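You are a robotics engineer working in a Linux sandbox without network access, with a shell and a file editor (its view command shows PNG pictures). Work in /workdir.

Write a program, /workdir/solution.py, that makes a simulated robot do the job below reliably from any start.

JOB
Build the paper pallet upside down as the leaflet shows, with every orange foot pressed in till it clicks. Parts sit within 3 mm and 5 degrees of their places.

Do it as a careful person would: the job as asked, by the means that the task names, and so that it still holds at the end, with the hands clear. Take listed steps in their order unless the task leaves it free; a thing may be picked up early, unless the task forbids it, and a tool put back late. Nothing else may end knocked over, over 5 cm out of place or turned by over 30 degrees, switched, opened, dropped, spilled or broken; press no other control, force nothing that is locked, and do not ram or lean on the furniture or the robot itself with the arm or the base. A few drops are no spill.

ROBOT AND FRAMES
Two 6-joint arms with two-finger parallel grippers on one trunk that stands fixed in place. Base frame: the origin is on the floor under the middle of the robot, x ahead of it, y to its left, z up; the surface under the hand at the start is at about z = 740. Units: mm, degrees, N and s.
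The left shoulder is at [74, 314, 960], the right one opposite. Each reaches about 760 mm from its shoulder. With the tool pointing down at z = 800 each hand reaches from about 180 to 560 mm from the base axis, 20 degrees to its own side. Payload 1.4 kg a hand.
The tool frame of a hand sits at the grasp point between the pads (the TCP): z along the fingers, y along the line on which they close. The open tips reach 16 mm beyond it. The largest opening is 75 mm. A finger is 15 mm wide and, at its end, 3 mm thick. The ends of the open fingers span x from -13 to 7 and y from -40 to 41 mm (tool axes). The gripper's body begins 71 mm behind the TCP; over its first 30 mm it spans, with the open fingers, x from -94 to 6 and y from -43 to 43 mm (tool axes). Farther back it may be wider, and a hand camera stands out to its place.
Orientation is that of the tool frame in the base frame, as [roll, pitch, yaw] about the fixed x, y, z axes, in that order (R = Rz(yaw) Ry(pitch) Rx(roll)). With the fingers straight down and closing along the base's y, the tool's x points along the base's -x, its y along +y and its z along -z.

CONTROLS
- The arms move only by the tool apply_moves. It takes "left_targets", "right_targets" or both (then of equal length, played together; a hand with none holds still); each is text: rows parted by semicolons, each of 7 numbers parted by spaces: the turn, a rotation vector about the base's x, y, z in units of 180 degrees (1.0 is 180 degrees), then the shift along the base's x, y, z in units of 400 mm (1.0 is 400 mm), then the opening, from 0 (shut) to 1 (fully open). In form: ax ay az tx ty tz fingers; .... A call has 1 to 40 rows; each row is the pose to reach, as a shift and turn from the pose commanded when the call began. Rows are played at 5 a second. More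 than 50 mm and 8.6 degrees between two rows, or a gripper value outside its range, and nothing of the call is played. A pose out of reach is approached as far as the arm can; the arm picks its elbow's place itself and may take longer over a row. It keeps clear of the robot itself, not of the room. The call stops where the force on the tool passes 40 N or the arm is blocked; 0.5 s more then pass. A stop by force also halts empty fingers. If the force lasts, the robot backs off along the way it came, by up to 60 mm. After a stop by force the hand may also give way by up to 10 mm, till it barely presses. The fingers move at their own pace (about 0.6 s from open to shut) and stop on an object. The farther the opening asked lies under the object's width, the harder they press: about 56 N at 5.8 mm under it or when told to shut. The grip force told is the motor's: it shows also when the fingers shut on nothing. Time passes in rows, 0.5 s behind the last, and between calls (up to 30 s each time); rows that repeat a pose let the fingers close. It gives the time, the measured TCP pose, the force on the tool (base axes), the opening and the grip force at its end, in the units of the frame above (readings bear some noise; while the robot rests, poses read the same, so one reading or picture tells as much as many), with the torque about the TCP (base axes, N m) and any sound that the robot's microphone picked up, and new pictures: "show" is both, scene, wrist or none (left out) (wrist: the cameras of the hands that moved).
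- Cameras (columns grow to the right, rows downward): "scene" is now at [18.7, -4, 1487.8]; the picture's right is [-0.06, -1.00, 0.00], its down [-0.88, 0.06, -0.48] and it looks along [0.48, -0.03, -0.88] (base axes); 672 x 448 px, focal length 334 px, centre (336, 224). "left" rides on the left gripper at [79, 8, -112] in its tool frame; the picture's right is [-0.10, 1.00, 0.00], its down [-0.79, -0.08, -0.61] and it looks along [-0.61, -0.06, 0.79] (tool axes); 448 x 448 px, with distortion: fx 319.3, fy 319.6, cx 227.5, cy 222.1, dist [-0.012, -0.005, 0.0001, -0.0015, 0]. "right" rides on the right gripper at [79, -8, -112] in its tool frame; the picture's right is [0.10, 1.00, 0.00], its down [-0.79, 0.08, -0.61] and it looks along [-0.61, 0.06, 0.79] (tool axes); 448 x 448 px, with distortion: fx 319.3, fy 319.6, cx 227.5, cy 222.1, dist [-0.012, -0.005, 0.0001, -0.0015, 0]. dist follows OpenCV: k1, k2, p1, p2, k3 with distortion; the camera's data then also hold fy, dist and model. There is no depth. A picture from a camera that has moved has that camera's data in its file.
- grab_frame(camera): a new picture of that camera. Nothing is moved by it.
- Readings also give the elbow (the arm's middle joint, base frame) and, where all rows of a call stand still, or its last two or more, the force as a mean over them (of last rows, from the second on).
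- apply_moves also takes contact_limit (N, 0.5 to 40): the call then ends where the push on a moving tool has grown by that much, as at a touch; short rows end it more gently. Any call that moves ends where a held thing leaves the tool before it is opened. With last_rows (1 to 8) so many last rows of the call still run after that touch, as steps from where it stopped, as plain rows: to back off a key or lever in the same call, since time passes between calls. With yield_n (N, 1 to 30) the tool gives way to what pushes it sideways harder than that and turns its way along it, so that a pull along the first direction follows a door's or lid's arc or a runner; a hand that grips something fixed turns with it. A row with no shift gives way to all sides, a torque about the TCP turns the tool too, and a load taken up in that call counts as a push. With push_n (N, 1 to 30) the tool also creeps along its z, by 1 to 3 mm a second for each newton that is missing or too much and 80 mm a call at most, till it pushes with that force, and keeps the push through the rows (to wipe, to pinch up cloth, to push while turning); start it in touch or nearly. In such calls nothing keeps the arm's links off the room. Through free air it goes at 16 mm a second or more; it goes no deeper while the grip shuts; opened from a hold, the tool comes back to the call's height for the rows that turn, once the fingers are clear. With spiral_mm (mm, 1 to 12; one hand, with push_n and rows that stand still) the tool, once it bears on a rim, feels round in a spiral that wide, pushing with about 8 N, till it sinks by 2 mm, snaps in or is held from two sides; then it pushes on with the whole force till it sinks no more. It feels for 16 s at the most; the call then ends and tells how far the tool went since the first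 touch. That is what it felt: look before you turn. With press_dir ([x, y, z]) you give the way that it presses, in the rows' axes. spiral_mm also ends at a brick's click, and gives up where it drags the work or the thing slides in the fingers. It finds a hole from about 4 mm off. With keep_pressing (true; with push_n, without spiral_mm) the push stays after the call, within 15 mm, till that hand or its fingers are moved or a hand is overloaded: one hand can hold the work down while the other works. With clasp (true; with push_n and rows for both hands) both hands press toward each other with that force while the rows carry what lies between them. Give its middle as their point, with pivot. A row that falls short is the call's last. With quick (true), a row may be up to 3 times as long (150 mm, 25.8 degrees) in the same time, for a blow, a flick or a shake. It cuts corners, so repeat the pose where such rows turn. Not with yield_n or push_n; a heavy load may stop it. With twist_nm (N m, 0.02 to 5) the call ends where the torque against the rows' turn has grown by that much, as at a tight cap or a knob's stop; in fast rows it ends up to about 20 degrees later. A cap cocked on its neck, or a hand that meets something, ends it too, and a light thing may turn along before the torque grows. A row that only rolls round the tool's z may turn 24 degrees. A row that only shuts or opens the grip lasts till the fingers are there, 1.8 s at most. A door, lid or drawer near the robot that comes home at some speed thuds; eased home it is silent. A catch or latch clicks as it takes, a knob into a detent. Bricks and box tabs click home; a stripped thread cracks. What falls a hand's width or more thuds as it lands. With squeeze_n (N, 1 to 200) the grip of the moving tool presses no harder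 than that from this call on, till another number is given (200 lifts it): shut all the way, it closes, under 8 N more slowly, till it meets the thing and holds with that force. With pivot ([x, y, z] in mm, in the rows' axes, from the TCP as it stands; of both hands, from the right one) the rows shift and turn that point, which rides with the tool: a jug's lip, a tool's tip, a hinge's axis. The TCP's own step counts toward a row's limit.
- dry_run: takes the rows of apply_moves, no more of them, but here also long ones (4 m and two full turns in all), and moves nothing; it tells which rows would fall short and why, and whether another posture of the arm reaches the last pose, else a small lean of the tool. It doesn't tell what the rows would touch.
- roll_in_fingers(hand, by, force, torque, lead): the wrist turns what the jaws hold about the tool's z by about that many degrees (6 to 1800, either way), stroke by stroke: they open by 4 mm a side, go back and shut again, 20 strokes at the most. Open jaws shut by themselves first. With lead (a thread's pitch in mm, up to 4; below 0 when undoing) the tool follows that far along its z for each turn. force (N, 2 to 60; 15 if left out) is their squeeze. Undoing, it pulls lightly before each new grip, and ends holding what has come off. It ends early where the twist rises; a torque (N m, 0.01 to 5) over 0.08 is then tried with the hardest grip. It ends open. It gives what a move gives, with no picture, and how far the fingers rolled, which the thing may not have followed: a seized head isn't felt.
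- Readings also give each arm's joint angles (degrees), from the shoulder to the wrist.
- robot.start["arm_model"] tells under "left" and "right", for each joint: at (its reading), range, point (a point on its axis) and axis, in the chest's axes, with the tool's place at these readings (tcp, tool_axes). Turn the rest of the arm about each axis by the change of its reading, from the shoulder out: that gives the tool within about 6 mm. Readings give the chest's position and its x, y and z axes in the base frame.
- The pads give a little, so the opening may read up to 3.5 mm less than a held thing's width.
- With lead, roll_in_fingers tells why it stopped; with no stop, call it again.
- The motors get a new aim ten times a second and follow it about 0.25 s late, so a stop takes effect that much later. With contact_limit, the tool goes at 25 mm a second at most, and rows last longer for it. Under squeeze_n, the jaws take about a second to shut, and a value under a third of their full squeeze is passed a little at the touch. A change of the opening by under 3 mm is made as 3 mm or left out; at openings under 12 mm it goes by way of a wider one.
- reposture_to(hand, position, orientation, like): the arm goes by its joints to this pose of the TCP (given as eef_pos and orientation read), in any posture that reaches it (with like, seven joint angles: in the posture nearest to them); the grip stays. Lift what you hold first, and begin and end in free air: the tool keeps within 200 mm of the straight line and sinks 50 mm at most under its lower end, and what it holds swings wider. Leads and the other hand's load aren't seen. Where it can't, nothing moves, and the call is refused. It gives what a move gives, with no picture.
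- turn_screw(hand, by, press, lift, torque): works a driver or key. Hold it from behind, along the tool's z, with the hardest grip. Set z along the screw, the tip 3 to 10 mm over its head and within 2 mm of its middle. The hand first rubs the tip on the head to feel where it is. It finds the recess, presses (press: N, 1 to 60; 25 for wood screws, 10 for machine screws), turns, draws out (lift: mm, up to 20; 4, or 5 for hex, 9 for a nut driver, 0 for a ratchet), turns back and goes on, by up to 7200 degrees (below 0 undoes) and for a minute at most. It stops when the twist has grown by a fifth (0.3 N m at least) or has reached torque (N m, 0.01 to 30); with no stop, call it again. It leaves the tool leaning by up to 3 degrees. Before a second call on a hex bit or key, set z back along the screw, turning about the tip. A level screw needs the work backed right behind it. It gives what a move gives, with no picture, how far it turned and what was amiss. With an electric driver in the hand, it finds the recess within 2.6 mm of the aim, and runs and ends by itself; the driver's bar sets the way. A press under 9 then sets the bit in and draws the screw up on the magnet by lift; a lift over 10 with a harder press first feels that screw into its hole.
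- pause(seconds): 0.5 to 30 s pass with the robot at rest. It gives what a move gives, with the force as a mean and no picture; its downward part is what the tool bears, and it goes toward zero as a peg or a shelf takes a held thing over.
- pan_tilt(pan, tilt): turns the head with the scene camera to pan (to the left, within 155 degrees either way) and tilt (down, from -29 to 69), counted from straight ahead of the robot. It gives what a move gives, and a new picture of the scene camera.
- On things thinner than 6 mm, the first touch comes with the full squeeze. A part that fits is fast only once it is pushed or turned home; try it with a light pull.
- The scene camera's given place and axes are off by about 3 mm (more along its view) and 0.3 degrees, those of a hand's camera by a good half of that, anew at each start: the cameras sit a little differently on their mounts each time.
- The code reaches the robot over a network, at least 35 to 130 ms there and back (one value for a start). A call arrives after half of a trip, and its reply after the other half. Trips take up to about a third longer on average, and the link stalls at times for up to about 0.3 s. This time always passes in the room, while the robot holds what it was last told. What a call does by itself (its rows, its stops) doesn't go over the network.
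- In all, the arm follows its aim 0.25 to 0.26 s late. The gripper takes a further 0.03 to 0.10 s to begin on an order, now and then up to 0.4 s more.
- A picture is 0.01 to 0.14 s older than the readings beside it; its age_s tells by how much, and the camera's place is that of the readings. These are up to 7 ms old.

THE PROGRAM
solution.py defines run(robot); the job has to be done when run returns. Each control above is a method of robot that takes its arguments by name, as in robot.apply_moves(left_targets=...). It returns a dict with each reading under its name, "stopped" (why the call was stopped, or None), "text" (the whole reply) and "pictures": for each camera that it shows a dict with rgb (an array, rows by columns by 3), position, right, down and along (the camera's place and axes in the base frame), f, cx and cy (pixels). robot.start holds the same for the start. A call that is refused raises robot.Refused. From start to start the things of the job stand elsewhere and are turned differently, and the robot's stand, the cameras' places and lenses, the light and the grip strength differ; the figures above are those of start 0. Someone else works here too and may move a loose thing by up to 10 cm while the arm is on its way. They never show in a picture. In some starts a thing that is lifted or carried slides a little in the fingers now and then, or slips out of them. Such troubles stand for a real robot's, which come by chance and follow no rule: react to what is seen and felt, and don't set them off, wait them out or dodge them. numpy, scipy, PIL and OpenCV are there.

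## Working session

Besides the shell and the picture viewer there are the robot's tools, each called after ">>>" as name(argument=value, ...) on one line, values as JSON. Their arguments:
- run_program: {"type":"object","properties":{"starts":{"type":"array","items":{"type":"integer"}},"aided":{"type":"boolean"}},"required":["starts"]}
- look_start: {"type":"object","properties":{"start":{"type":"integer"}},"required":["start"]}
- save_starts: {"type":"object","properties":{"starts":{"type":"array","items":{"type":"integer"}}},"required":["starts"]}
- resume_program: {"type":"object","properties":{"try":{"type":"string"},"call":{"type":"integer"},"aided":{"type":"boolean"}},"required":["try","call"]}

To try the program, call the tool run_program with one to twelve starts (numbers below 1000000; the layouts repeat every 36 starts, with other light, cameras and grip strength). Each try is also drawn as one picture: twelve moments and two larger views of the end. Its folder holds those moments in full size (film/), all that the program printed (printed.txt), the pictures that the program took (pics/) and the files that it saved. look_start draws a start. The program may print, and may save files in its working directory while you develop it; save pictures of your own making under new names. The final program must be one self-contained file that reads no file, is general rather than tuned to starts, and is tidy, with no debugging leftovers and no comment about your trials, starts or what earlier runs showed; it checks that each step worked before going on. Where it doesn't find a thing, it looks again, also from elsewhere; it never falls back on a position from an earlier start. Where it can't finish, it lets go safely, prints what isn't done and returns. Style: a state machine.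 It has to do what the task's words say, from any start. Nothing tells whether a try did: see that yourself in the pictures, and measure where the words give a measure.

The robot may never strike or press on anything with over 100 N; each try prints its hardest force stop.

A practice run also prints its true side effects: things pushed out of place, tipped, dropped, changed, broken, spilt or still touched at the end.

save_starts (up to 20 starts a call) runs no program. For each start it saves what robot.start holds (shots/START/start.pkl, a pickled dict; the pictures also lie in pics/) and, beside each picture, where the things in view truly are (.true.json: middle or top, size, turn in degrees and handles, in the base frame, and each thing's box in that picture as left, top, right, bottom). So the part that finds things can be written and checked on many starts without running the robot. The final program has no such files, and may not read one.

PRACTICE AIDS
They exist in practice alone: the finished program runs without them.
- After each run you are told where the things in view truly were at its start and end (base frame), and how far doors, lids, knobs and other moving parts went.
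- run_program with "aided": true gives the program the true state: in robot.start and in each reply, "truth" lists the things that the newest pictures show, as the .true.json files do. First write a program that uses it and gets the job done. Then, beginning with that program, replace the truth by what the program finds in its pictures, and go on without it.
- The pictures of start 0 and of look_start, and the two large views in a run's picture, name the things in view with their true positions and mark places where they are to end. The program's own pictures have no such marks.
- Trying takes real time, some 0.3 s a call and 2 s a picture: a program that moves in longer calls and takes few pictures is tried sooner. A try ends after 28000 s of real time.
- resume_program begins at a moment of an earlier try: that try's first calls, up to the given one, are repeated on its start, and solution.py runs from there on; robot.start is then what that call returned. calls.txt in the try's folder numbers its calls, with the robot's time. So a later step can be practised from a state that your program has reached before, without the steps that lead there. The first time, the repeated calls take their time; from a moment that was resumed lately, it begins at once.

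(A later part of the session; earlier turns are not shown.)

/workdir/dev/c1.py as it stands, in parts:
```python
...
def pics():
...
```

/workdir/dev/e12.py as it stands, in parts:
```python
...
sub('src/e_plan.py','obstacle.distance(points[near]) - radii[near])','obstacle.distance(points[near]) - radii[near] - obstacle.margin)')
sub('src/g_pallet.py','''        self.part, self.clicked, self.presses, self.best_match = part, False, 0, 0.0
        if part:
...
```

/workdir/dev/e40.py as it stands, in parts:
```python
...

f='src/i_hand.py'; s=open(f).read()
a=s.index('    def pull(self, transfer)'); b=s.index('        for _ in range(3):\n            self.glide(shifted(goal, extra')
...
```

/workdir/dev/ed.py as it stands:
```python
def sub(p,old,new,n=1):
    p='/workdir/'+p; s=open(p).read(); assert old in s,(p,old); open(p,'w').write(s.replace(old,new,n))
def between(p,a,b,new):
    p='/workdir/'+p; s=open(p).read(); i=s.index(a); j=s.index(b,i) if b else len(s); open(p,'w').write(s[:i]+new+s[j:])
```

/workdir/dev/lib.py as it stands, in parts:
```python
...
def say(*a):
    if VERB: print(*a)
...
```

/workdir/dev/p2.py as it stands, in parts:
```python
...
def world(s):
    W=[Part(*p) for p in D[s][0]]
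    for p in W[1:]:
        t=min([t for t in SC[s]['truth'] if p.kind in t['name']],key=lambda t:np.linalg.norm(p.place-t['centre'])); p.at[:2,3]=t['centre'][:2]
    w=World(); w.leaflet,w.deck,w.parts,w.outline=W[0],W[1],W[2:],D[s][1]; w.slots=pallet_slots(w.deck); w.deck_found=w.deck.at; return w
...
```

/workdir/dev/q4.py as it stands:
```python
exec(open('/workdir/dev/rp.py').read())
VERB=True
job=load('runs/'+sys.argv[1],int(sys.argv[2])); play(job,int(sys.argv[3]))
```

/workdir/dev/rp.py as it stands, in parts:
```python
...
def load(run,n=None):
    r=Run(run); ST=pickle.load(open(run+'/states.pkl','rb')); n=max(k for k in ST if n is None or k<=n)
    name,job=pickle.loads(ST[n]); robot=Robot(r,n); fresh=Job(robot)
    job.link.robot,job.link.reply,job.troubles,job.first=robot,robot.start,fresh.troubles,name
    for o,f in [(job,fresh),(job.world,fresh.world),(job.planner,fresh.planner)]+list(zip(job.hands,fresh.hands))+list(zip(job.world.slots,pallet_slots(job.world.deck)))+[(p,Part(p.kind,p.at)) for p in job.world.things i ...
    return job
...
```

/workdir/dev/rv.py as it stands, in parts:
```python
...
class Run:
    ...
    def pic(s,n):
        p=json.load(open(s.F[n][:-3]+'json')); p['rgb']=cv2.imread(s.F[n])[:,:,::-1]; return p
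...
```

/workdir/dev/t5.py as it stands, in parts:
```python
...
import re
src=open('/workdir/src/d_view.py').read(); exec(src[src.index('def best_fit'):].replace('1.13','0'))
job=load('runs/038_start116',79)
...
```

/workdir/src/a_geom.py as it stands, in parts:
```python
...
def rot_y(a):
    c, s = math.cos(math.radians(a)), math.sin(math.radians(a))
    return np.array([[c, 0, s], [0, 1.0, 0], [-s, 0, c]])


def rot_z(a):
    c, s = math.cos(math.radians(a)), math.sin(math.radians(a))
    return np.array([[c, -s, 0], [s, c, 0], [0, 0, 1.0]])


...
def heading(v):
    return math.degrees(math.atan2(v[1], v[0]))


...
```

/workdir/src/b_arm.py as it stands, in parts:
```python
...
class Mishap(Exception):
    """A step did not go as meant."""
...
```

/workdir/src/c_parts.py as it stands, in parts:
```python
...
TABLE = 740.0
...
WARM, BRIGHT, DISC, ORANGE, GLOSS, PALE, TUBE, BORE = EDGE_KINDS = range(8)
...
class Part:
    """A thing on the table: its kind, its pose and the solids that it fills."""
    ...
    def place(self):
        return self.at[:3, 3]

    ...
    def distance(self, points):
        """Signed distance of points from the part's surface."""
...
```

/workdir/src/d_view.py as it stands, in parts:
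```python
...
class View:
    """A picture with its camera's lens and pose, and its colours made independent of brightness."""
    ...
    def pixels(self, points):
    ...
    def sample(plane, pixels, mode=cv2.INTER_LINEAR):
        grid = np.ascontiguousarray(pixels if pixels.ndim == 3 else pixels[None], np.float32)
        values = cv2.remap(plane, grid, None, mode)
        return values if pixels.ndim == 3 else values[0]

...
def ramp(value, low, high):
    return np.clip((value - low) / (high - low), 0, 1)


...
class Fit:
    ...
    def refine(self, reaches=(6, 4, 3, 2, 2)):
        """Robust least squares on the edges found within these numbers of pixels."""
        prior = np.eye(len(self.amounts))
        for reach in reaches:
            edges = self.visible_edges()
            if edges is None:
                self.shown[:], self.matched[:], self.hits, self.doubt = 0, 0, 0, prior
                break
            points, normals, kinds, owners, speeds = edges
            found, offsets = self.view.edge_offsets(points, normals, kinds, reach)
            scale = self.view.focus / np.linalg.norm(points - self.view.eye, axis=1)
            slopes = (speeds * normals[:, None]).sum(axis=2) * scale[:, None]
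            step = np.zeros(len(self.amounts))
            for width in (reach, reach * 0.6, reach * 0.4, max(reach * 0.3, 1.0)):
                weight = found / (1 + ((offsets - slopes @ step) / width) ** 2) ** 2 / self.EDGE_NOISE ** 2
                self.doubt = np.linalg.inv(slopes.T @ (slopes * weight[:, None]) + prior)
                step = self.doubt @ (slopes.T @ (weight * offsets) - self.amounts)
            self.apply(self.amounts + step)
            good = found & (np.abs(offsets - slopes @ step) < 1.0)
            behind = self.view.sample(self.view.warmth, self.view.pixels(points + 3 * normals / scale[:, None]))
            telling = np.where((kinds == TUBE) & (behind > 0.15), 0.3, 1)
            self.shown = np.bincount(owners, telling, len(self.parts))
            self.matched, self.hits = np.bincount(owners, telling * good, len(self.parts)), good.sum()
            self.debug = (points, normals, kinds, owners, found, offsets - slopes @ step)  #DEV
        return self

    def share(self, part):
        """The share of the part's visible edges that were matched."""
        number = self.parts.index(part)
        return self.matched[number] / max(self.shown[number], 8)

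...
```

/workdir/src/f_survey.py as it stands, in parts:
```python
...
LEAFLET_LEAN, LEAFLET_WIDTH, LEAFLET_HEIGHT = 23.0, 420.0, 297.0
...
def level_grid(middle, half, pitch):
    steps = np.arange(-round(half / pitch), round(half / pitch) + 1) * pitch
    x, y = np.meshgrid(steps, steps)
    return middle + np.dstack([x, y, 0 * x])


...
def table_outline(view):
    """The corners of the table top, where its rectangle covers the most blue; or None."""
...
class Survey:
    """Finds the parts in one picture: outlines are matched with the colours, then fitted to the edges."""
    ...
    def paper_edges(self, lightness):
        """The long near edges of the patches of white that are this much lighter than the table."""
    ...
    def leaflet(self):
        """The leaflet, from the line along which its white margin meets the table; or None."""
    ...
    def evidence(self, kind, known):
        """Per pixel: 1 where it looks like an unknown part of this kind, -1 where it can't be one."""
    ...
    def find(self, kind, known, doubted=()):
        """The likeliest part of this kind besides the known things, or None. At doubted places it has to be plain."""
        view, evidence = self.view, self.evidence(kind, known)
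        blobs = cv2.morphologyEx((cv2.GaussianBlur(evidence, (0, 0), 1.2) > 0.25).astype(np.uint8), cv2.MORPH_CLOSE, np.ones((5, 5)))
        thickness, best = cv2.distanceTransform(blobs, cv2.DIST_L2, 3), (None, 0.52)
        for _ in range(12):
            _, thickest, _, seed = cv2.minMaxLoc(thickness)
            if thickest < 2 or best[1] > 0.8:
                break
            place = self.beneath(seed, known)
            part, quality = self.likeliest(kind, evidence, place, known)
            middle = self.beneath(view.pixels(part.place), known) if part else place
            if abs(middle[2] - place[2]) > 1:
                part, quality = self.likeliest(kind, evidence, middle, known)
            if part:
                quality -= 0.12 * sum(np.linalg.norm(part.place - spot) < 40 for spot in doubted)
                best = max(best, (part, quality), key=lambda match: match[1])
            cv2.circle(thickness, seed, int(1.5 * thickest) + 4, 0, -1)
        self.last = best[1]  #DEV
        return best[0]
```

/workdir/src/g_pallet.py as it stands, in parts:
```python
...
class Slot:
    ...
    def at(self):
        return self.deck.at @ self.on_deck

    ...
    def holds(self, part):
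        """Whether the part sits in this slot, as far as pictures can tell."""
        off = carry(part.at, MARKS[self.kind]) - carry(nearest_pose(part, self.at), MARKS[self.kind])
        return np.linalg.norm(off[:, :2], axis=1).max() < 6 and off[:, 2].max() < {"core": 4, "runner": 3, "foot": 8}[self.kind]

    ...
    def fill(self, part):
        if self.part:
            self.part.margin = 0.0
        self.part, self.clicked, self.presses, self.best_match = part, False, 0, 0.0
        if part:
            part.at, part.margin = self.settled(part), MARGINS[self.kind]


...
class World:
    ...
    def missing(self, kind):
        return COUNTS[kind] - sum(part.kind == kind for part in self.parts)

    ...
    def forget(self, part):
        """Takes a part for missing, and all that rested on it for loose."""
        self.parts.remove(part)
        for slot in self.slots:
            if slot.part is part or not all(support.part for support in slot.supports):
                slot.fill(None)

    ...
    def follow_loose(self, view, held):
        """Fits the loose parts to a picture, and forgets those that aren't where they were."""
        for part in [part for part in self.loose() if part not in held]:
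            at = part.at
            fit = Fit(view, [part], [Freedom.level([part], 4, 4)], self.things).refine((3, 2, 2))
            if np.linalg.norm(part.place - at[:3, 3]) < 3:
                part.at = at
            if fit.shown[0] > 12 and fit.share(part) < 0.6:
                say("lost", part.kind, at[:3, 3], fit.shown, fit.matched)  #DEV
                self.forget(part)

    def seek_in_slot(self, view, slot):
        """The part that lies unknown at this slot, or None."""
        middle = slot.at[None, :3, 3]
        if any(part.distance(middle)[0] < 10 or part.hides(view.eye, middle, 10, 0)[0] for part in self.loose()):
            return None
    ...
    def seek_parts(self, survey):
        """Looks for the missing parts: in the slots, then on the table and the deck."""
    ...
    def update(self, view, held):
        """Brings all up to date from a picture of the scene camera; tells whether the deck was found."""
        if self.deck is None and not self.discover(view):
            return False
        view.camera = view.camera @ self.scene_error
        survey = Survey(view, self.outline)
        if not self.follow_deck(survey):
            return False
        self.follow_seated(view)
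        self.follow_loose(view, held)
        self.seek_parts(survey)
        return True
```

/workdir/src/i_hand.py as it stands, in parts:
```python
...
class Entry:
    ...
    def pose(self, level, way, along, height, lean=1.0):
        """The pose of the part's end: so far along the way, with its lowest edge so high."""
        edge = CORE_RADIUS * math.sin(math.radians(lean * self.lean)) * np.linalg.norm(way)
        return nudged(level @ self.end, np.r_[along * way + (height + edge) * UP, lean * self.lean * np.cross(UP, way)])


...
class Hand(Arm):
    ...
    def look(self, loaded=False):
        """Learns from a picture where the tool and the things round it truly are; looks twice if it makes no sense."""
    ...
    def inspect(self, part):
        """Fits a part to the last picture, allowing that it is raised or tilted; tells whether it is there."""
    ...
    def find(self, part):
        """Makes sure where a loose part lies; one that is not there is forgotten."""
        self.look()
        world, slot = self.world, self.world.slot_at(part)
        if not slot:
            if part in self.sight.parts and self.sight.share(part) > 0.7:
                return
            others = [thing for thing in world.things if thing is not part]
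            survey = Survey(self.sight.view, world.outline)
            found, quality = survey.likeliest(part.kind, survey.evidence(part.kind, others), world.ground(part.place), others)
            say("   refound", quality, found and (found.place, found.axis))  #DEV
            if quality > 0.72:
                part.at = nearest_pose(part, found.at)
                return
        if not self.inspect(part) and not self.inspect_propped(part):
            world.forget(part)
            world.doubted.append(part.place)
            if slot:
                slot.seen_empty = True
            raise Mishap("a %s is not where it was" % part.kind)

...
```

View /workdir/dev/a.png

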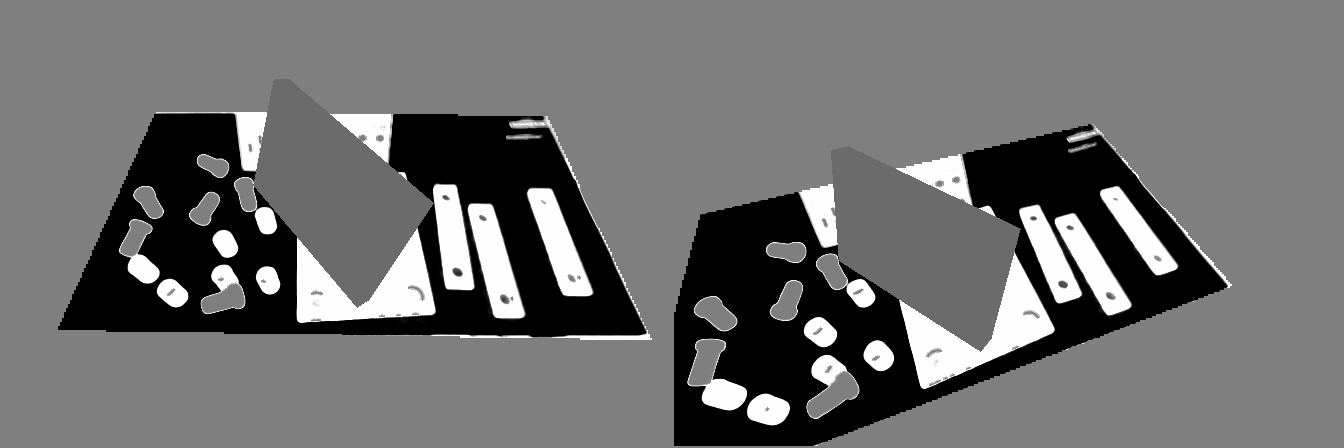

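```bash
cd /workdir && cp -r src /tmp/src_mid && cat > dev/e1.py <<'EOF'
exec(open('/workdir/dev/ed.py').read())
between('src/f_survey.py','    def paper_edges(self','    def evidence(self','''    def leaflet(self):
        """The leaflet, from the strip of white that stands up from the table; or None."""
        view, pitch, best = self.view, 4, (0.3, None, None)
        white = ramp(view.warmth, -0.15, 0) * np.maximum(ramp(view.warmth, 0.52, 0.38), view.burnt) * self.table
        strip = np.pad(np.ones((int(LEAFLET_WIDTH / pitch), 6), np.float32), ((6, 6), (6, 0)), constant_values=-0.7)
        for yaw in np.arange(-24, 24.1, 1.5):
            grid = level_grid(np.zeros(3), 600, pitch) @ rot_z(yaw).T + [600, 0, TABLE]
            cover = cv2.matchTemplate(view.sample(white.astype(np.float32), view.pixels(grid)), strip, cv2.TM_CCORR)
            _, most, _, (column, row) = cv2.minMaxLoc(cover / (strip > 0).sum())
            if most > best[0]:
                best = (most, grid[row + len(strip) // 2, column + 6], rot_z(yaw) @ rot_y(LEAFLET_LEAN))
        _, foot, turn = best
        say("leaflet", best[0])  #DEV
        self.last = best[0]  #DEV
        if foot is None:
            return None
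        half = np.array([20, LEAFLET_WIDTH / 2 + 15, LEAFLET_HEIGHT / 2 + 5])
        return Part("leaflet", pose(foot + turn @ [16, 0, LEAFLET_HEIGHT / 2], turn), [(half, 0.0, False)])

''')
EOF
python dev/e1.py; cat > dev/l1.py <<'EOF'
exec(open('/workdir/dev/rv.py').read())
import os,time
D=pickle.load(open('data/scenes.pkl','rb')); pics=[(s,D[s]['pic']) for s in sorted(D)]
seen=set()
for run in sorted(glob.glob('runs/0[2-9]*_*')):
    n=int(run.split('start')[1])
    if n in seen or not os.path.exists(run+'/notes.pkl'): continue
    r=Run(run)
    if len(r.C)>3 and r.C[2][0]=='pan_tilt': pics.append((n,r.pic(4))); seen.add(n)
out=[];t=time.time()
for n,p in pics:
    v=View(p); s=Survey(v,table_outline(v)); lf=s.leaflet()
    out.append((n,*(lf.place[:2] if lf else (0,0)),heading(lf.at[:3,0]) if lf else 0,getattr(s,'last',0)))
print((time.time()-t)/len(pics)); pickle.dump(np.array(out),open(sys.argv[1],'wb'))
EOF
(python dev/l1.py /tmp/l_new.pkl & SRC=/tmp/src_mid python dev/l1.py /tmp/l_old.pkl; wait); python -c "
import pickle,numpy as np
np.set_printoptions(precision=2,suppress=True,linewidth=150)
a,b=[pickle.load(open('/tmp/l_%s.pkl'%k,'rb')) for k in ('new','old')]
d=a[:,1:4]-b[:,1:4]; print(len(a),np.percentile(d,[0,5,50,95,100],axis=0).T); print(np.percentile(a[:,1:],[0,5,50,95,100],axis=0).T)
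for x in (a,b):
    dev=np.array([x[i,1:4]-np.median(x[x[:,0]%36==x[i,0]%36,1:4],axis=0) for i in range(len(x))]); print(np.abs(dev).max(0),dev.std(0))
for i in np.argsort(-np.abs(d/[1,1,.3]).max(1))[:6]: print(a[i],b[i,1:4])"
```

```text
0.1362912747287011
0.3150839971941571
129 [[-517.63 -496.34   -0.58    2.86    5.93]
 [-415.17   -3.32    3.31  240.19  280.85]
 [  -3.47   -2.18    0.28    1.75    6.3 ]]
[[ 228.71  232.75  780.06  859.13  882.85]
 [-308.    -83.46   68.08  303.35  316.  ]
 [  -9.     -3.      0.     10.2    13.5 ]
 [   0.76    0.79    0.89    0.96    0.96]]
[497.7  394.14   3.  ] [88.39 77.14  0.63]
[19.83 25.06  1.64] [4.78 3.86 0.49]
[200.   232.75 304.     0.     0.93] [750.38  27.17   0.09]
[128.   232.75 316.     0.     0.92] [746.87  35.15   0.03]
[  21.    232.75 -308.      0.      0.96] [733.48  38.4    2.26]
[129.   232.75 296.     0.     0.96] [732.69  39.52   2.42]
[  21.    240.75 -300.      0.      0.89] [739.05  44.06   2.37]
[117.   228.71 302.38   1.5    0.9 ] [726.93  64.86  -4.8 ]
```

```bash
cd /workdir && cat > dev/e1.py <<'EOF'
exec(open('/workdir/dev/ed.py').read())
sub('src/f_survey.py','grid = level_grid(np.zeros(3), 600, pitch) @ rot_z(yaw).T + [600, 0, TABLE]','grid = level_grid(np.zeros(3), 600, pitch)[:, 150:] @ rot_z(yaw).T + [400, 0, TABLE]')
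sub('src/f_survey.py','''"""The leaflet, from the strip of white that stands up from the table; or None."""''','''"""The leaflet, from the strip of white that stands up from the back of the table; or None."""''')
EOF
python dev/e1.py; python dev/l1.py /tmp/l_new.pkl; cat > dev/l2.py <<'EOF'
import pickle,numpy as np
np.set_printoptions(precision=2,suppress=True,linewidth=150)
a,b=[pickle.load(open('/tmp/l_%s.pkl'%k,'rb')) for k in ('new','old')]
d=a[:,1:4]-b[:,1:4]; print(len(a),np.percentile(d,[0,5,50,95,100],axis=0).T); print(np.percentile(a[:,1:],[0,5,50,95,100],axis=0).T)
for x in (a,b):
    dev=np.array([x[i,1:4]-np.median(x[x[:,0]%36==x[i,0]%36,1:4],axis=0) for i in range(len(x))]); print(np.abs(dev).max(0),dev.std(0))
for i in np.argsort(-np.abs(d/[1,1,.3]).max(1))[:6]: print(a[i],b[i,1:4])
EOF
python dev/l2.py
```

```text
0.1796321850414424
129 [[-7.54 -3.83 -0.21  3.03  5.96]
 [-5.28 -0.81  2.66  7.98 28.94]
 [-2.26 -0.82  0.25  1.42  2.24]]
[[704.75 723.16 780.1  859.27 882.89]
 [-81.84 -79.93  62.64 164.72 205.33]
 [ -9.    -3.9    1.5   10.2   12.  ]
 [  0.76   0.79   0.89   0.94   0.96]]
[16.31 16.66  1.5 ] [4.57 4.04 0.47]
[19.83 25.06  1.64] [4.78 3.86 0.49]
[204.   746.62  66.95  -1.5    0.83] [749.11  38.01  -2.93]
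[  3.   757.64 105.35  -9.     0.91] [757.52  92.68  -9.71]
[  4.   826.66 101.81  -3.     0.89] [829.67  89.41  -2.76]
[ 60.   749.09  73.83  -3.     0.79] [752.28  63.07  -0.74]
[  5.   736.75 100.     0.     0.88] [732.32  91.05   0.56]
[ 96.   754.83  74.74  -1.5    0.82] [759.7   65.87  -1.83]
```

```bash
cd /workdir && cat > dev/e1.py <<'EOF'
exec(open('/workdir/dev/ed.py').read())
sub('src/f_survey.py','''        say("leaflet", best[0])  #DEV
        self.last = best[0]  #DEV
''','')
sub('src/d_view.py','''            behind = self.view.sample(self.view.warmth, self.view.pixels(points + 3 * normals / scale[:, None]))
            telling = np.where((kinds == TUBE) & (behind > 0.15), 0.3, 1)
''','''            inner, outer = (self.view.pixels(points + side * normals / scale[:, None]) for side in (-2, 3))
            faint = ((kinds == TUBE) & (self.view.sample(self.view.warmth, outer) > 0.15)
                     | (kinds == GLOSS) & (self.view.sample(self.view.sunlit, inner) > 0.5))
            telling = np.where(faint, 0.3, 1)
''')
f='src/g_pallet.py'
sub(f,'''        """Fits the loose parts to a picture, and forgets those that aren't where they were."""
''','''        """Fits the loose parts to a picture and forgets those that match badly; gives those that matched in part."""
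        unsure = []
''')
sub(f,'''                self.forget(part)

    def seek_in_slot''','''                self.forget(part)
                part.at = at
                unsure += [part] * (fit.share(part) > 0.35)
        return unsure

    def seek_in_slot''')
sub(f,'''        self.follow_loose(view, held)
        self.seek_parts(survey)
''','''        unsure = self.follow_loose(view, held)
        self.seek_parts(survey)
        for part in unsure:
            if self.missing(part.kind) and all(other.distance(part.place) > 5 for other in self.parts):
                say("kept", part.kind, part.place)  #DEV
                self.parts.append(part)
''')
sub(f,'''            if part:
                self.parts.append(part)
        for kind in''','''            if part:
                self.parts.append(part)
                if slot.kind == "foot" and slot.holds(part):
                    slot.fill(part)
        for kind in''')
sub('src/i_hand.py','''        self.look()
        middle = slot.part.at @ touch
''','''        self.look()
        if slot.presses == 2 and not slot.alarms and not self.inspect(Part("foot", slot.part.at)):
            slot.alarms, slot.seen_empty = 1, True
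            self.world.forget(slot.part)
            raise Mishap("a foot that does not click is not to be seen in its hole")
        middle = slot.part.at @ touch
''')
EOF
python dev/e1.py; python dev/q4.py 042_start116 354 378 2>&1 | grep -v "fit \|room" | tail -12 | cut -c1-150;  python dev/q4.py 042_start200 205 224 2>&1 | grep -v "fit \|room" | tail -6 | cut -c1-150; python dev/lg.py runs/042_start200 486 514 | cut -c1-170; python dev/ov.py runs/042_start200 496-512 0.66
```

```text
  File "/workdir/src/i_hand.py", line 208, in travel
    self.follow(path, rest=2)
    ~~~~~~~~~~~^^^^^^^^^^^^^^
  File "/workdir/src/b_arm.py", line 207, in follow
    self.play(aims + aims[-1:] * rest)
    ~~~~~~~~~^^^^^^^^^^^^^^^^^^^^^^^^^
  File "/workdir/src/b_arm.py", line 185, in play
    reply = self.link.call("apply_moves", **{self.side + "_targets": text}, **options)
  File "/workdir/src/b_arm.py", line 103, in call
    reply = getattr(self.robot, name)(**arguments)
  File "<string>", line 18, in call
AssertionError: (377, 'pan_tilt', 'apply_moves')
  File "/workdir/src/g_pallet.py", line 257, in update
    unsure = self.follow_loose(view, held)
  File "/workdir/src/g_pallet.py", line 212, in follow_loose
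    unsure += [part] * (fit.share(part) > 0.35)
              ~~~~~~~^~~~~~~~~~~~~~~~~~~~~~~~~~
TypeError: can't multiply sequence by non-int of type 'numpy.bool'
486 PLAN foot left [440.8 283.6 761.1] -> [445.3 62.6 829] slot a35 l-54 s0 k0 1.3
493 again [0.6 -2.5 -10.6]
498 way [0 0 0.] [0 0 0.]
502 hover 0 miss [0.1 3.9 -2.6 1.2 1 -0] | T[441, 71, 860] t0 e[-0.9 8.2 2.4]
506 hover 1 miss [0.2 -0.2 -0.1 0.3 -0 0] | T[441, 68, 862] t1 e[-1.6 7.9 2.9]
508 peck 1 [3 -6.1 25.2 0.2 0.2 -0] [25.2] [0.1 0.4 3.4] | T[442, 64, 852] t2 e[0.2 6.2 2.2]
512 TROUBLE a foot is not where it was let go
514 lost core [445.1 61.6 780] seated 0.660117878192534
514 lost runner [333.6 62 812] [129.] [17.]
514 lost foot [223.7 60.3 791] [18.] [0.]
514 lost foot [225.2 -214.6 781] [79.] [43.]
514 PLAN core left [441.1 89.7 782] -> [445.1 62.5 780] slot a16 l32 s0 k0 1.5
```

View /workdir/dev/a.png

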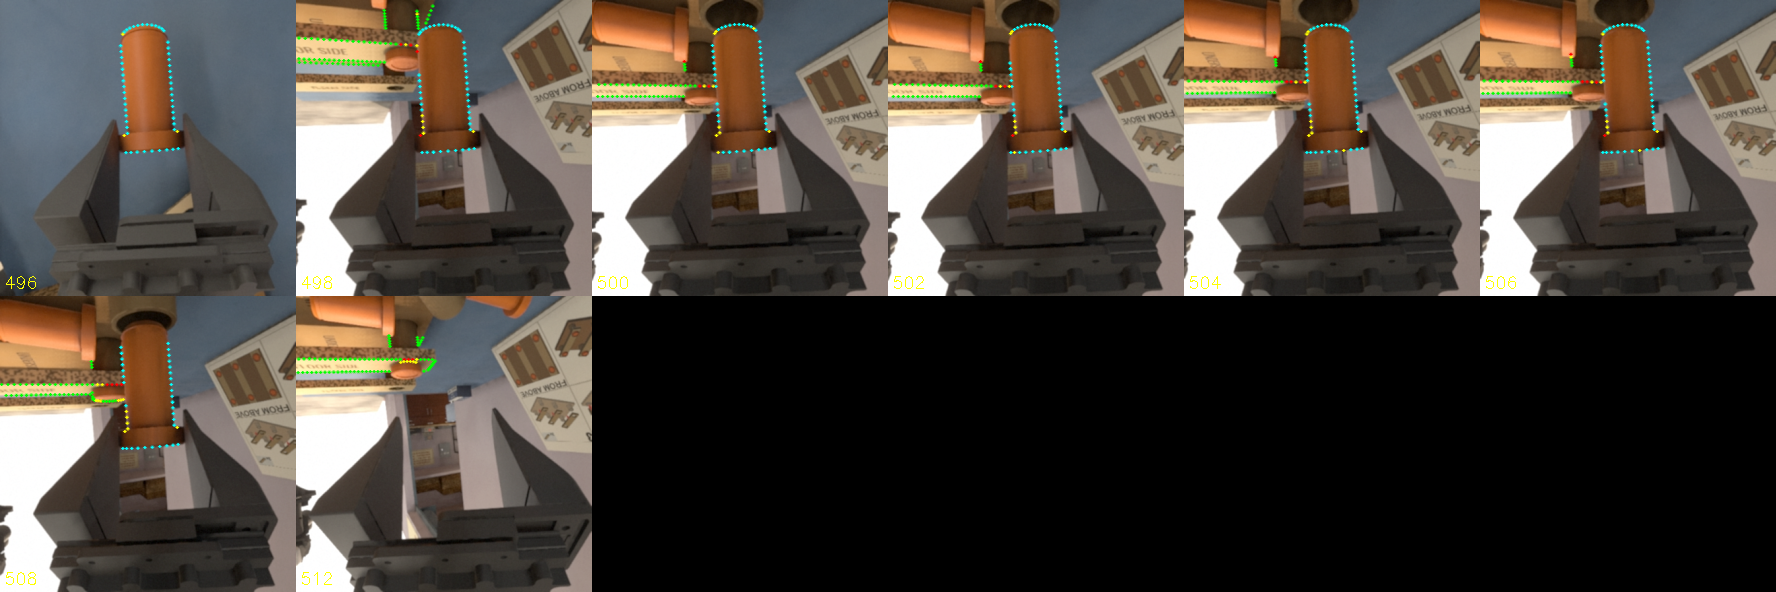

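```bash
cd /workdir; wc -l src/*.py; grep -n "unsure" src/*.py
```

```text
   150 src/a_geom.py
   246 src/b_arm.py
   200 src/c_parts.py
   312 src/d_view.py
   173 src/e_plan.py
   172 src/f_survey.py
   263 src/g_pallet.py
   291 src/h_planner.py
   410 src/i_hand.py
   221 src/j_job.py
  2438 total
src/g_pallet.py:202:        unsure = []
src/g_pallet.py:212:                unsure += [part] * (fit.share(part) > 0.35)
src/g_pallet.py:213:        return unsure
src/g_pallet.py:257:        unsure = self.follow_loose(view, held)
src/g_pallet.py:259:        for part in unsure:
```

```bash
cd /workdir; cat src/g_pallet.py
```

```text
# ------------------------------------------------------------------ pallet

STEPS = ("core", "runner", "foot")
CORE_SEAT = DECK_HALF[2] - RECESS_DEPTH + CORE_HALF
RUNNER_SEAT = CORE_SEAT + CORE_HALF - RUNNER_BORE_DEPTH + RUNNER_HALF[2]
FOOT_SEAT = RUNNER_SEAT + RUNNER_HALF[2] - FLANGE_UNDER
MARKS = {"core": [(0, 0, -CORE_HALF), (0, 0, CORE_HALF)], "runner": [(-HOLE_OUT, 0, 0), (HOLE_OUT, 0, 0)],
         "foot": [(0, 0, FLANGE_UNDER)]}
PLAY = {"core": 1.3, "runner": 1.0, "foot": 0.0}
MARGINS = {"core": 0.0, "runner": 4.0, "foot": 0.0}  # A touch on its end tips a seated runner off.
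LET_GO = {"core": 0.0, "runner": 0.0, "foot": 38.0}
FIRST_TOUCH = {"core": RECESS_DEPTH, "runner": RUNNER_BORE_DEPTH, "foot": FOOT_HALF + FLANGE_UNDER - LET_GO["foot"]}


class Slot:
    """A place of the finished pallet, the slots that it rests on, and the part that fills it."""

    def __init__(self, kind, deck, on_deck, supports=()):
        self.kind, self.deck, self.on_deck, self.supports = kind, deck, on_deck, supports
        self.part, self.clicked, self.presses = None, False, 0
        self.seen_empty, self.best_match, self.alarms = False, 0.0, 0

    @property
    def at(self):
        return self.deck.at @ self.on_deck

    @property
    def release(self):
        """The pose in which the hand lets the part go."""
        return raised(self.at, LET_GO[self.kind])

    @property
    def aim(self):
        """The pose of release, as the parts beneath truly lie."""
        aim, beneath = self.release, [slot.part for slot in self.supports]
        if self.kind == "runner":
            first, second = (core.place for core in beneath)
            aim = pose(np.r_[(first + second)[:2] / 2, aim[2, 3]], rot_z(heading(second - first)))
        elif self.kind == "foot":
            aim[:2, 3] = min(carry(beneath[0].at, MARKS["runner"]), key=lambda hole: np.linalg.norm(hole - aim[:3, 3]))[:2]
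        return aim

    def trial(self, part, failed):
        """The pose to aim the part at, ever farther to alternate sides after so many failed tries."""
        way = rot_z(heading(self.at[:3, 0]) + (180 if self.kind == "runner" else 137) * failed)[:, 0]
        return shifted(nearest_pose(part, self.aim), way * min(1.8 * failed, 1.2 + 0.5 * failed))

    def heights(self, part):
        """How far the part's marks lie above the pose of release."""
        return carry(part.at, MARKS[self.kind])[:, 2] - carry(nearest_pose(part, self.release), MARKS[self.kind])[:, 2]

    def holds(self, part):
        """Whether the part sits in this slot, as far as pictures can tell."""
        off = carry(part.at, MARKS[self.kind]) - carry(nearest_pose(part, self.at), MARKS[self.kind])
        return np.linalg.norm(off[:, :2], axis=1).max() < 6 and off[:, 2].max() < {"core": 4, "runner": 3, "foot": 8}[self.kind]

    def settled(self, part):
        """The part's pose as far as this slot allows it."""
        middle = np.r_[self.aim[:2, 3], self.at[2, 3]]
        off = (part.place - middle) * [1, 1, 0]
        return pose(middle + unit(off) * min(np.linalg.norm(off), PLAY[self.kind]), rot_z(heading(part.at[:, 0])))

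    def guesses(self):
        """The poses that a part may have come to here: seated, on the rim, or caught in it askew."""
        poses = [self.at, raised(self.at, {"core": RECESS_DEPTH, "runner": RUNNER_BORE_DEPTH, "foot": 30}[self.kind])]
        for out, up, tilt, ways in ((5, 5, 15, SPINS[::4]), (21, 4, 61, SPINS[::2])) if self.kind == "core" else ():
            poses += [nudged(self.at, np.r_[out * way + up * UP, tilt * np.cross(UP, way)]) for way in ways[:, :3, 0]]
        return poses

    def shows(self, view):
        """What the hole for a core or a foot shows: "hole" if it is plainly empty, "foot", or None."""
        if self.kind == "core":
            return "hole" if shows_floor(view, self.at[:3, 3] - CORE_HALF * UP) else None
        top = raised(self.supports[0].part.at, RUNNER_HALF[2])
        pixels = view.pixels(np.vstack([np.r_[self.aim[:2, 3], top[2, 3]], carry(top, [(x, 18, 0) for x in (-70, 0, 70)])]))
        light, redness, sunlit = (view.sample(plane, pixels) for plane in (view.light, view.redness, view.sunlit))
        return "hole" if light[0] < np.median(light[1:]) - 1.05 else "foot" if redness[0] > 0.45 or sunlit[0] > 0.5 else None

    @property
    def ready(self):
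        return self.part is None and all(support.part for support in self.supports)

    def fill(self, part):
        if self.part:
            self.part.margin = 0.0
        self.part, self.clicked, self.presses, self.best_match = part, False, 0, 0.0
        if part:
            part.at, part.margin = self.settled(part), MARGINS[self.kind]


def pallet_slots(deck):
    cores = {(x, y): Slot("core", deck, pose((x, y, CORE_SEAT))) for x, y in HOLES}
    runners = {x: Slot("runner", deck, pose((x, 0, RUNNER_SEAT), rot_z(90)), [cores[x, -HOLE_OUT], cores[x, HOLE_OUT]])
               for x in COLUMNS}
    return [*cores.values(), *runners.values()] + [Slot("foot", deck, pose((x, y, FOOT_SEAT)), [runners[x]]) for x, y in HOLES]


def nearest_pose(part, at):
    """Of the poses that look just like `at`, the one nearest to the part's own."""
    if part.kind in ("deck", "runner"):
        return at if at[:3, 0] @ part.at[:3, 0] > 0 else at @ pose(turn=rot_z(180))
    reversed_ = part.kind == "core" and part.axis @ at[:3, 2] < 0
    return pose(at[:3, 3], swing(part.axis, -at[:3, 2] if reversed_ else at[:3, 2]) @ part.at[:3, :3])


class World:
    """What is known of the table: its outline, the leaflet, the deck, the parts and the pallet's slots."""

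    def __init__(self):
        self.outline = self.leaflet = self.deck = self.deck_found = None
        self.parts, self.slots, self.doubted = [], [], []
        self.scene_error, self.jolted = np.eye(4), False

    @property
    def things(self):
        return [thing for thing in (self.deck, self.leaflet) if thing] + self.parts

    def seated(self):
        return [slot.part for slot in self.slots if slot.part]

    def loose(self, kind=None):
        return [part for part in self.parts if part not in self.seated() and kind in (None, part.kind)]

    def missing(self, kind):
        return COUNTS[kind] - sum(part.kind == kind for part in self.parts)

    def ground(self, place):
        """The point of the table or the deck beneath this place."""
        on_deck = self.deck.distance(np.r_[place[:2], self.deck.place[2]]) < 0
        return np.r_[place[:2], TABLE + 2 * DECK_HALF[2] * on_deck]

    def slot_at(self, part):
        """The slot, ready for its part, at which this part lies; or None."""
        return next((slot for slot in self.slots if slot.kind == part.kind and slot.ready
                     and np.linalg.norm(slot.at[:2, 3] - part.place[:2]) < 28 and part.place[2] > slot.at[2, 3] - 8), None)

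    def forget(self, part):
        """Takes a part for missing, and all that rested on it for loose."""
        self.parts.remove(part)
        for slot in self.slots:
            if slot.part is part or not all(support.part for support in slot.supports):
                slot.fill(None)

    def discover(self, view):
        """Finds table, leaflet and deck in a picture of the scene camera, and how that camera sits."""
        self.outline = table_outline(view)
        if self.outline is None:
            return False
        survey = Survey(view, self.outline)
        self.leaflet = survey.leaflet()
        self.deck = survey.find("deck", self.things)
        if self.deck:
            given = view.camera
            mount = Freedom(None, view.eye, np.diag([2.5, 2.5, 4, 0.25, 0.25, 0.25]))
            Fit(view, [self.deck], [mount, Freedom.level([self.deck], 20, 2)]).refine((3, 2, 2))
            self.scene_error, view.camera = inverse(given) @ view.camera, given
            self.slots, self.deck_found = pallet_slots(self.deck), self.deck.at
        return self.deck is not None

    def follow_deck(self, survey):
        """Notices if the deck has been moved; tells whether it was found."""
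        deck, riders = Part("deck", self.deck.at), self.seated()
        fit = Fit(survey.view, [deck], [Freedom.level([deck], 4, 1.5)], self.parts).refine((4, 3, 2, 2))
        if fit.share(deck) < 0.55:
            deck = survey.find("deck", [thing for thing in self.things if thing not in [self.deck] + riders])
            if deck is None:
                return False
        motion = nearest_pose(self.deck, deck.at) @ inverse(self.deck.at)
        corners = self.deck.hulls()[0]
        say("deck", np.abs(carry(motion, corners) - corners).max(), fit.share(fit.parts[0]))  #DEV
        if np.abs(carry(motion, corners) - corners).max() > 1.5:
            for thing in [self.deck] + riders:
                thing.at = motion @ thing.at
        self.jolted = False
        return True

    def looks_seated(self, slot, view):
        """Whether the scene camera still shows the slot's part; a core under a runner shows only through the hole."""
        if slot.kind == "foot":
            return slot.shows(view) != "hole"
        if any(slot in other.supports for other in self.slots if other.part):
            holes = [other for other in self.slots if other.ready and np.allclose(other.on_deck[:2, 3], slot.on_deck[:2, 3])]
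            return all(hole.shows(view) for hole in holes)
        part = Part(slot.kind, slot.part.at)
        others = [thing for thing in self.things if thing is not slot.part]
        fit = Fit(view, [part], [Freedom.level([part], 1.5, 1)], others).refine((3, 2, 2))
        slot.best_match = max(slot.best_match, fit.share(part))
        return fit.shown[0] < 12 or fit.share(part) > max(0.45, slot.best_match - 0.22)

    def follow_seated(self, view):
        """Forgets the parts that no longer look seated, unless their slots have often raised this alarm."""
        for slot in self.slots[::-1]:
            if slot.part and slot.alarms < 3 and not self.looks_seated(slot, view):
                say("lost", slot.kind, slot.part.place, "seated", slot.best_match)  #DEV
                slot.alarms += 1
                self.forget(slot.part)

    def follow_loose(self, view, held):
        """Fits the loose parts to a picture and forgets those that match badly; gives those that matched in part."""
        unsure = []
        for part in [part for part in self.loose() if part not in held]:
            at = part.at
            fit = Fit(view, [part], [Freedom.level([part], 4, 4)], self.things).refine((3, 2, 2))
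            if np.linalg.norm(part.place - at[:3, 3]) < 3:
                part.at = at
            if fit.shown[0] > 12 and fit.share(part) < 0.6:
                say("lost", part.kind, at[:3, 3], fit.shown, fit.matched)  #DEV
                self.forget(part)
                part.at = at
                unsure += [part] * (fit.share(part) > 0.35)
        return unsure

    def seek_in_slot(self, view, slot):
        """The part that lies unknown at this slot, or None."""
        middle = slot.at[None, :3, 3]
        if any(part.distance(middle)[0] < 10 or part.hides(view.eye, middle, 10, 0)[0] for part in self.loose()):
            return None
        if slot.kind != "runner" and slot.shows(view) != {"core": None, "foot": "foot"}[slot.kind]:
            return None
        parts = [Part(slot.kind, at) for at in slot.guesses()]
        fits = [Fit(view, [part], [Freedom.level([part], 1.5, 1.5)], self.things).refine((2, 2)) for part in parts]
        shares = [fit.matched[0] / max(fit.shown[0], 20) for fit in fits]
        shares[0] += 0.15
        if max(shares) > {"core": 0.55, "runner": 0.75, "foot": 0.0}[slot.kind]:
            say("found in slot", slot.kind, slot.at[:3, 3], np.array(shares) * 100)  #DEV
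            return parts[np.argmax(shares)]
        return None

    def seek_parts(self, survey):
        """Looks for the missing parts: in the slots, then on the table and the deck."""
        for slot in self.slots:
            part = slot.ready and not slot.seen_empty and self.missing(slot.kind) and self.seek_in_slot(survey.view, slot)
            if part:
                self.parts.append(part)
                if slot.kind == "foot" and slot.holds(part):
                    slot.fill(part)
        for kind in ("foot", "runner", "core"):
            while self.missing(kind):
                part = survey.find(kind, self.things, self.doubted)
                if part is None:
                    break
                say("found", part.kind, part.place, part.axis, round(survey.last, 2))  #DEV
                part.seen_from = survey.view.eye
                self.parts.append(part)

    def update(self, view, held):
        """Brings all up to date from a picture of the scene camera; tells whether the deck was found."""
        if self.deck is None and not self.discover(view):
            return False
        view.camera = view.camera @ self.scene_error
        survey = Survey(view, self.outline)
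        if not self.follow_deck(survey):
            return False
        self.follow_seated(view)
        unsure = self.follow_loose(view, held)
        self.seek_parts(survey)
        for part in unsure:
            if self.missing(part.kind) and all(other.distance(part.place) > 5 for other in self.parts):
                say("kept", part.kind, part.place)  #DEV
                self.parts.append(part)
        return True
```

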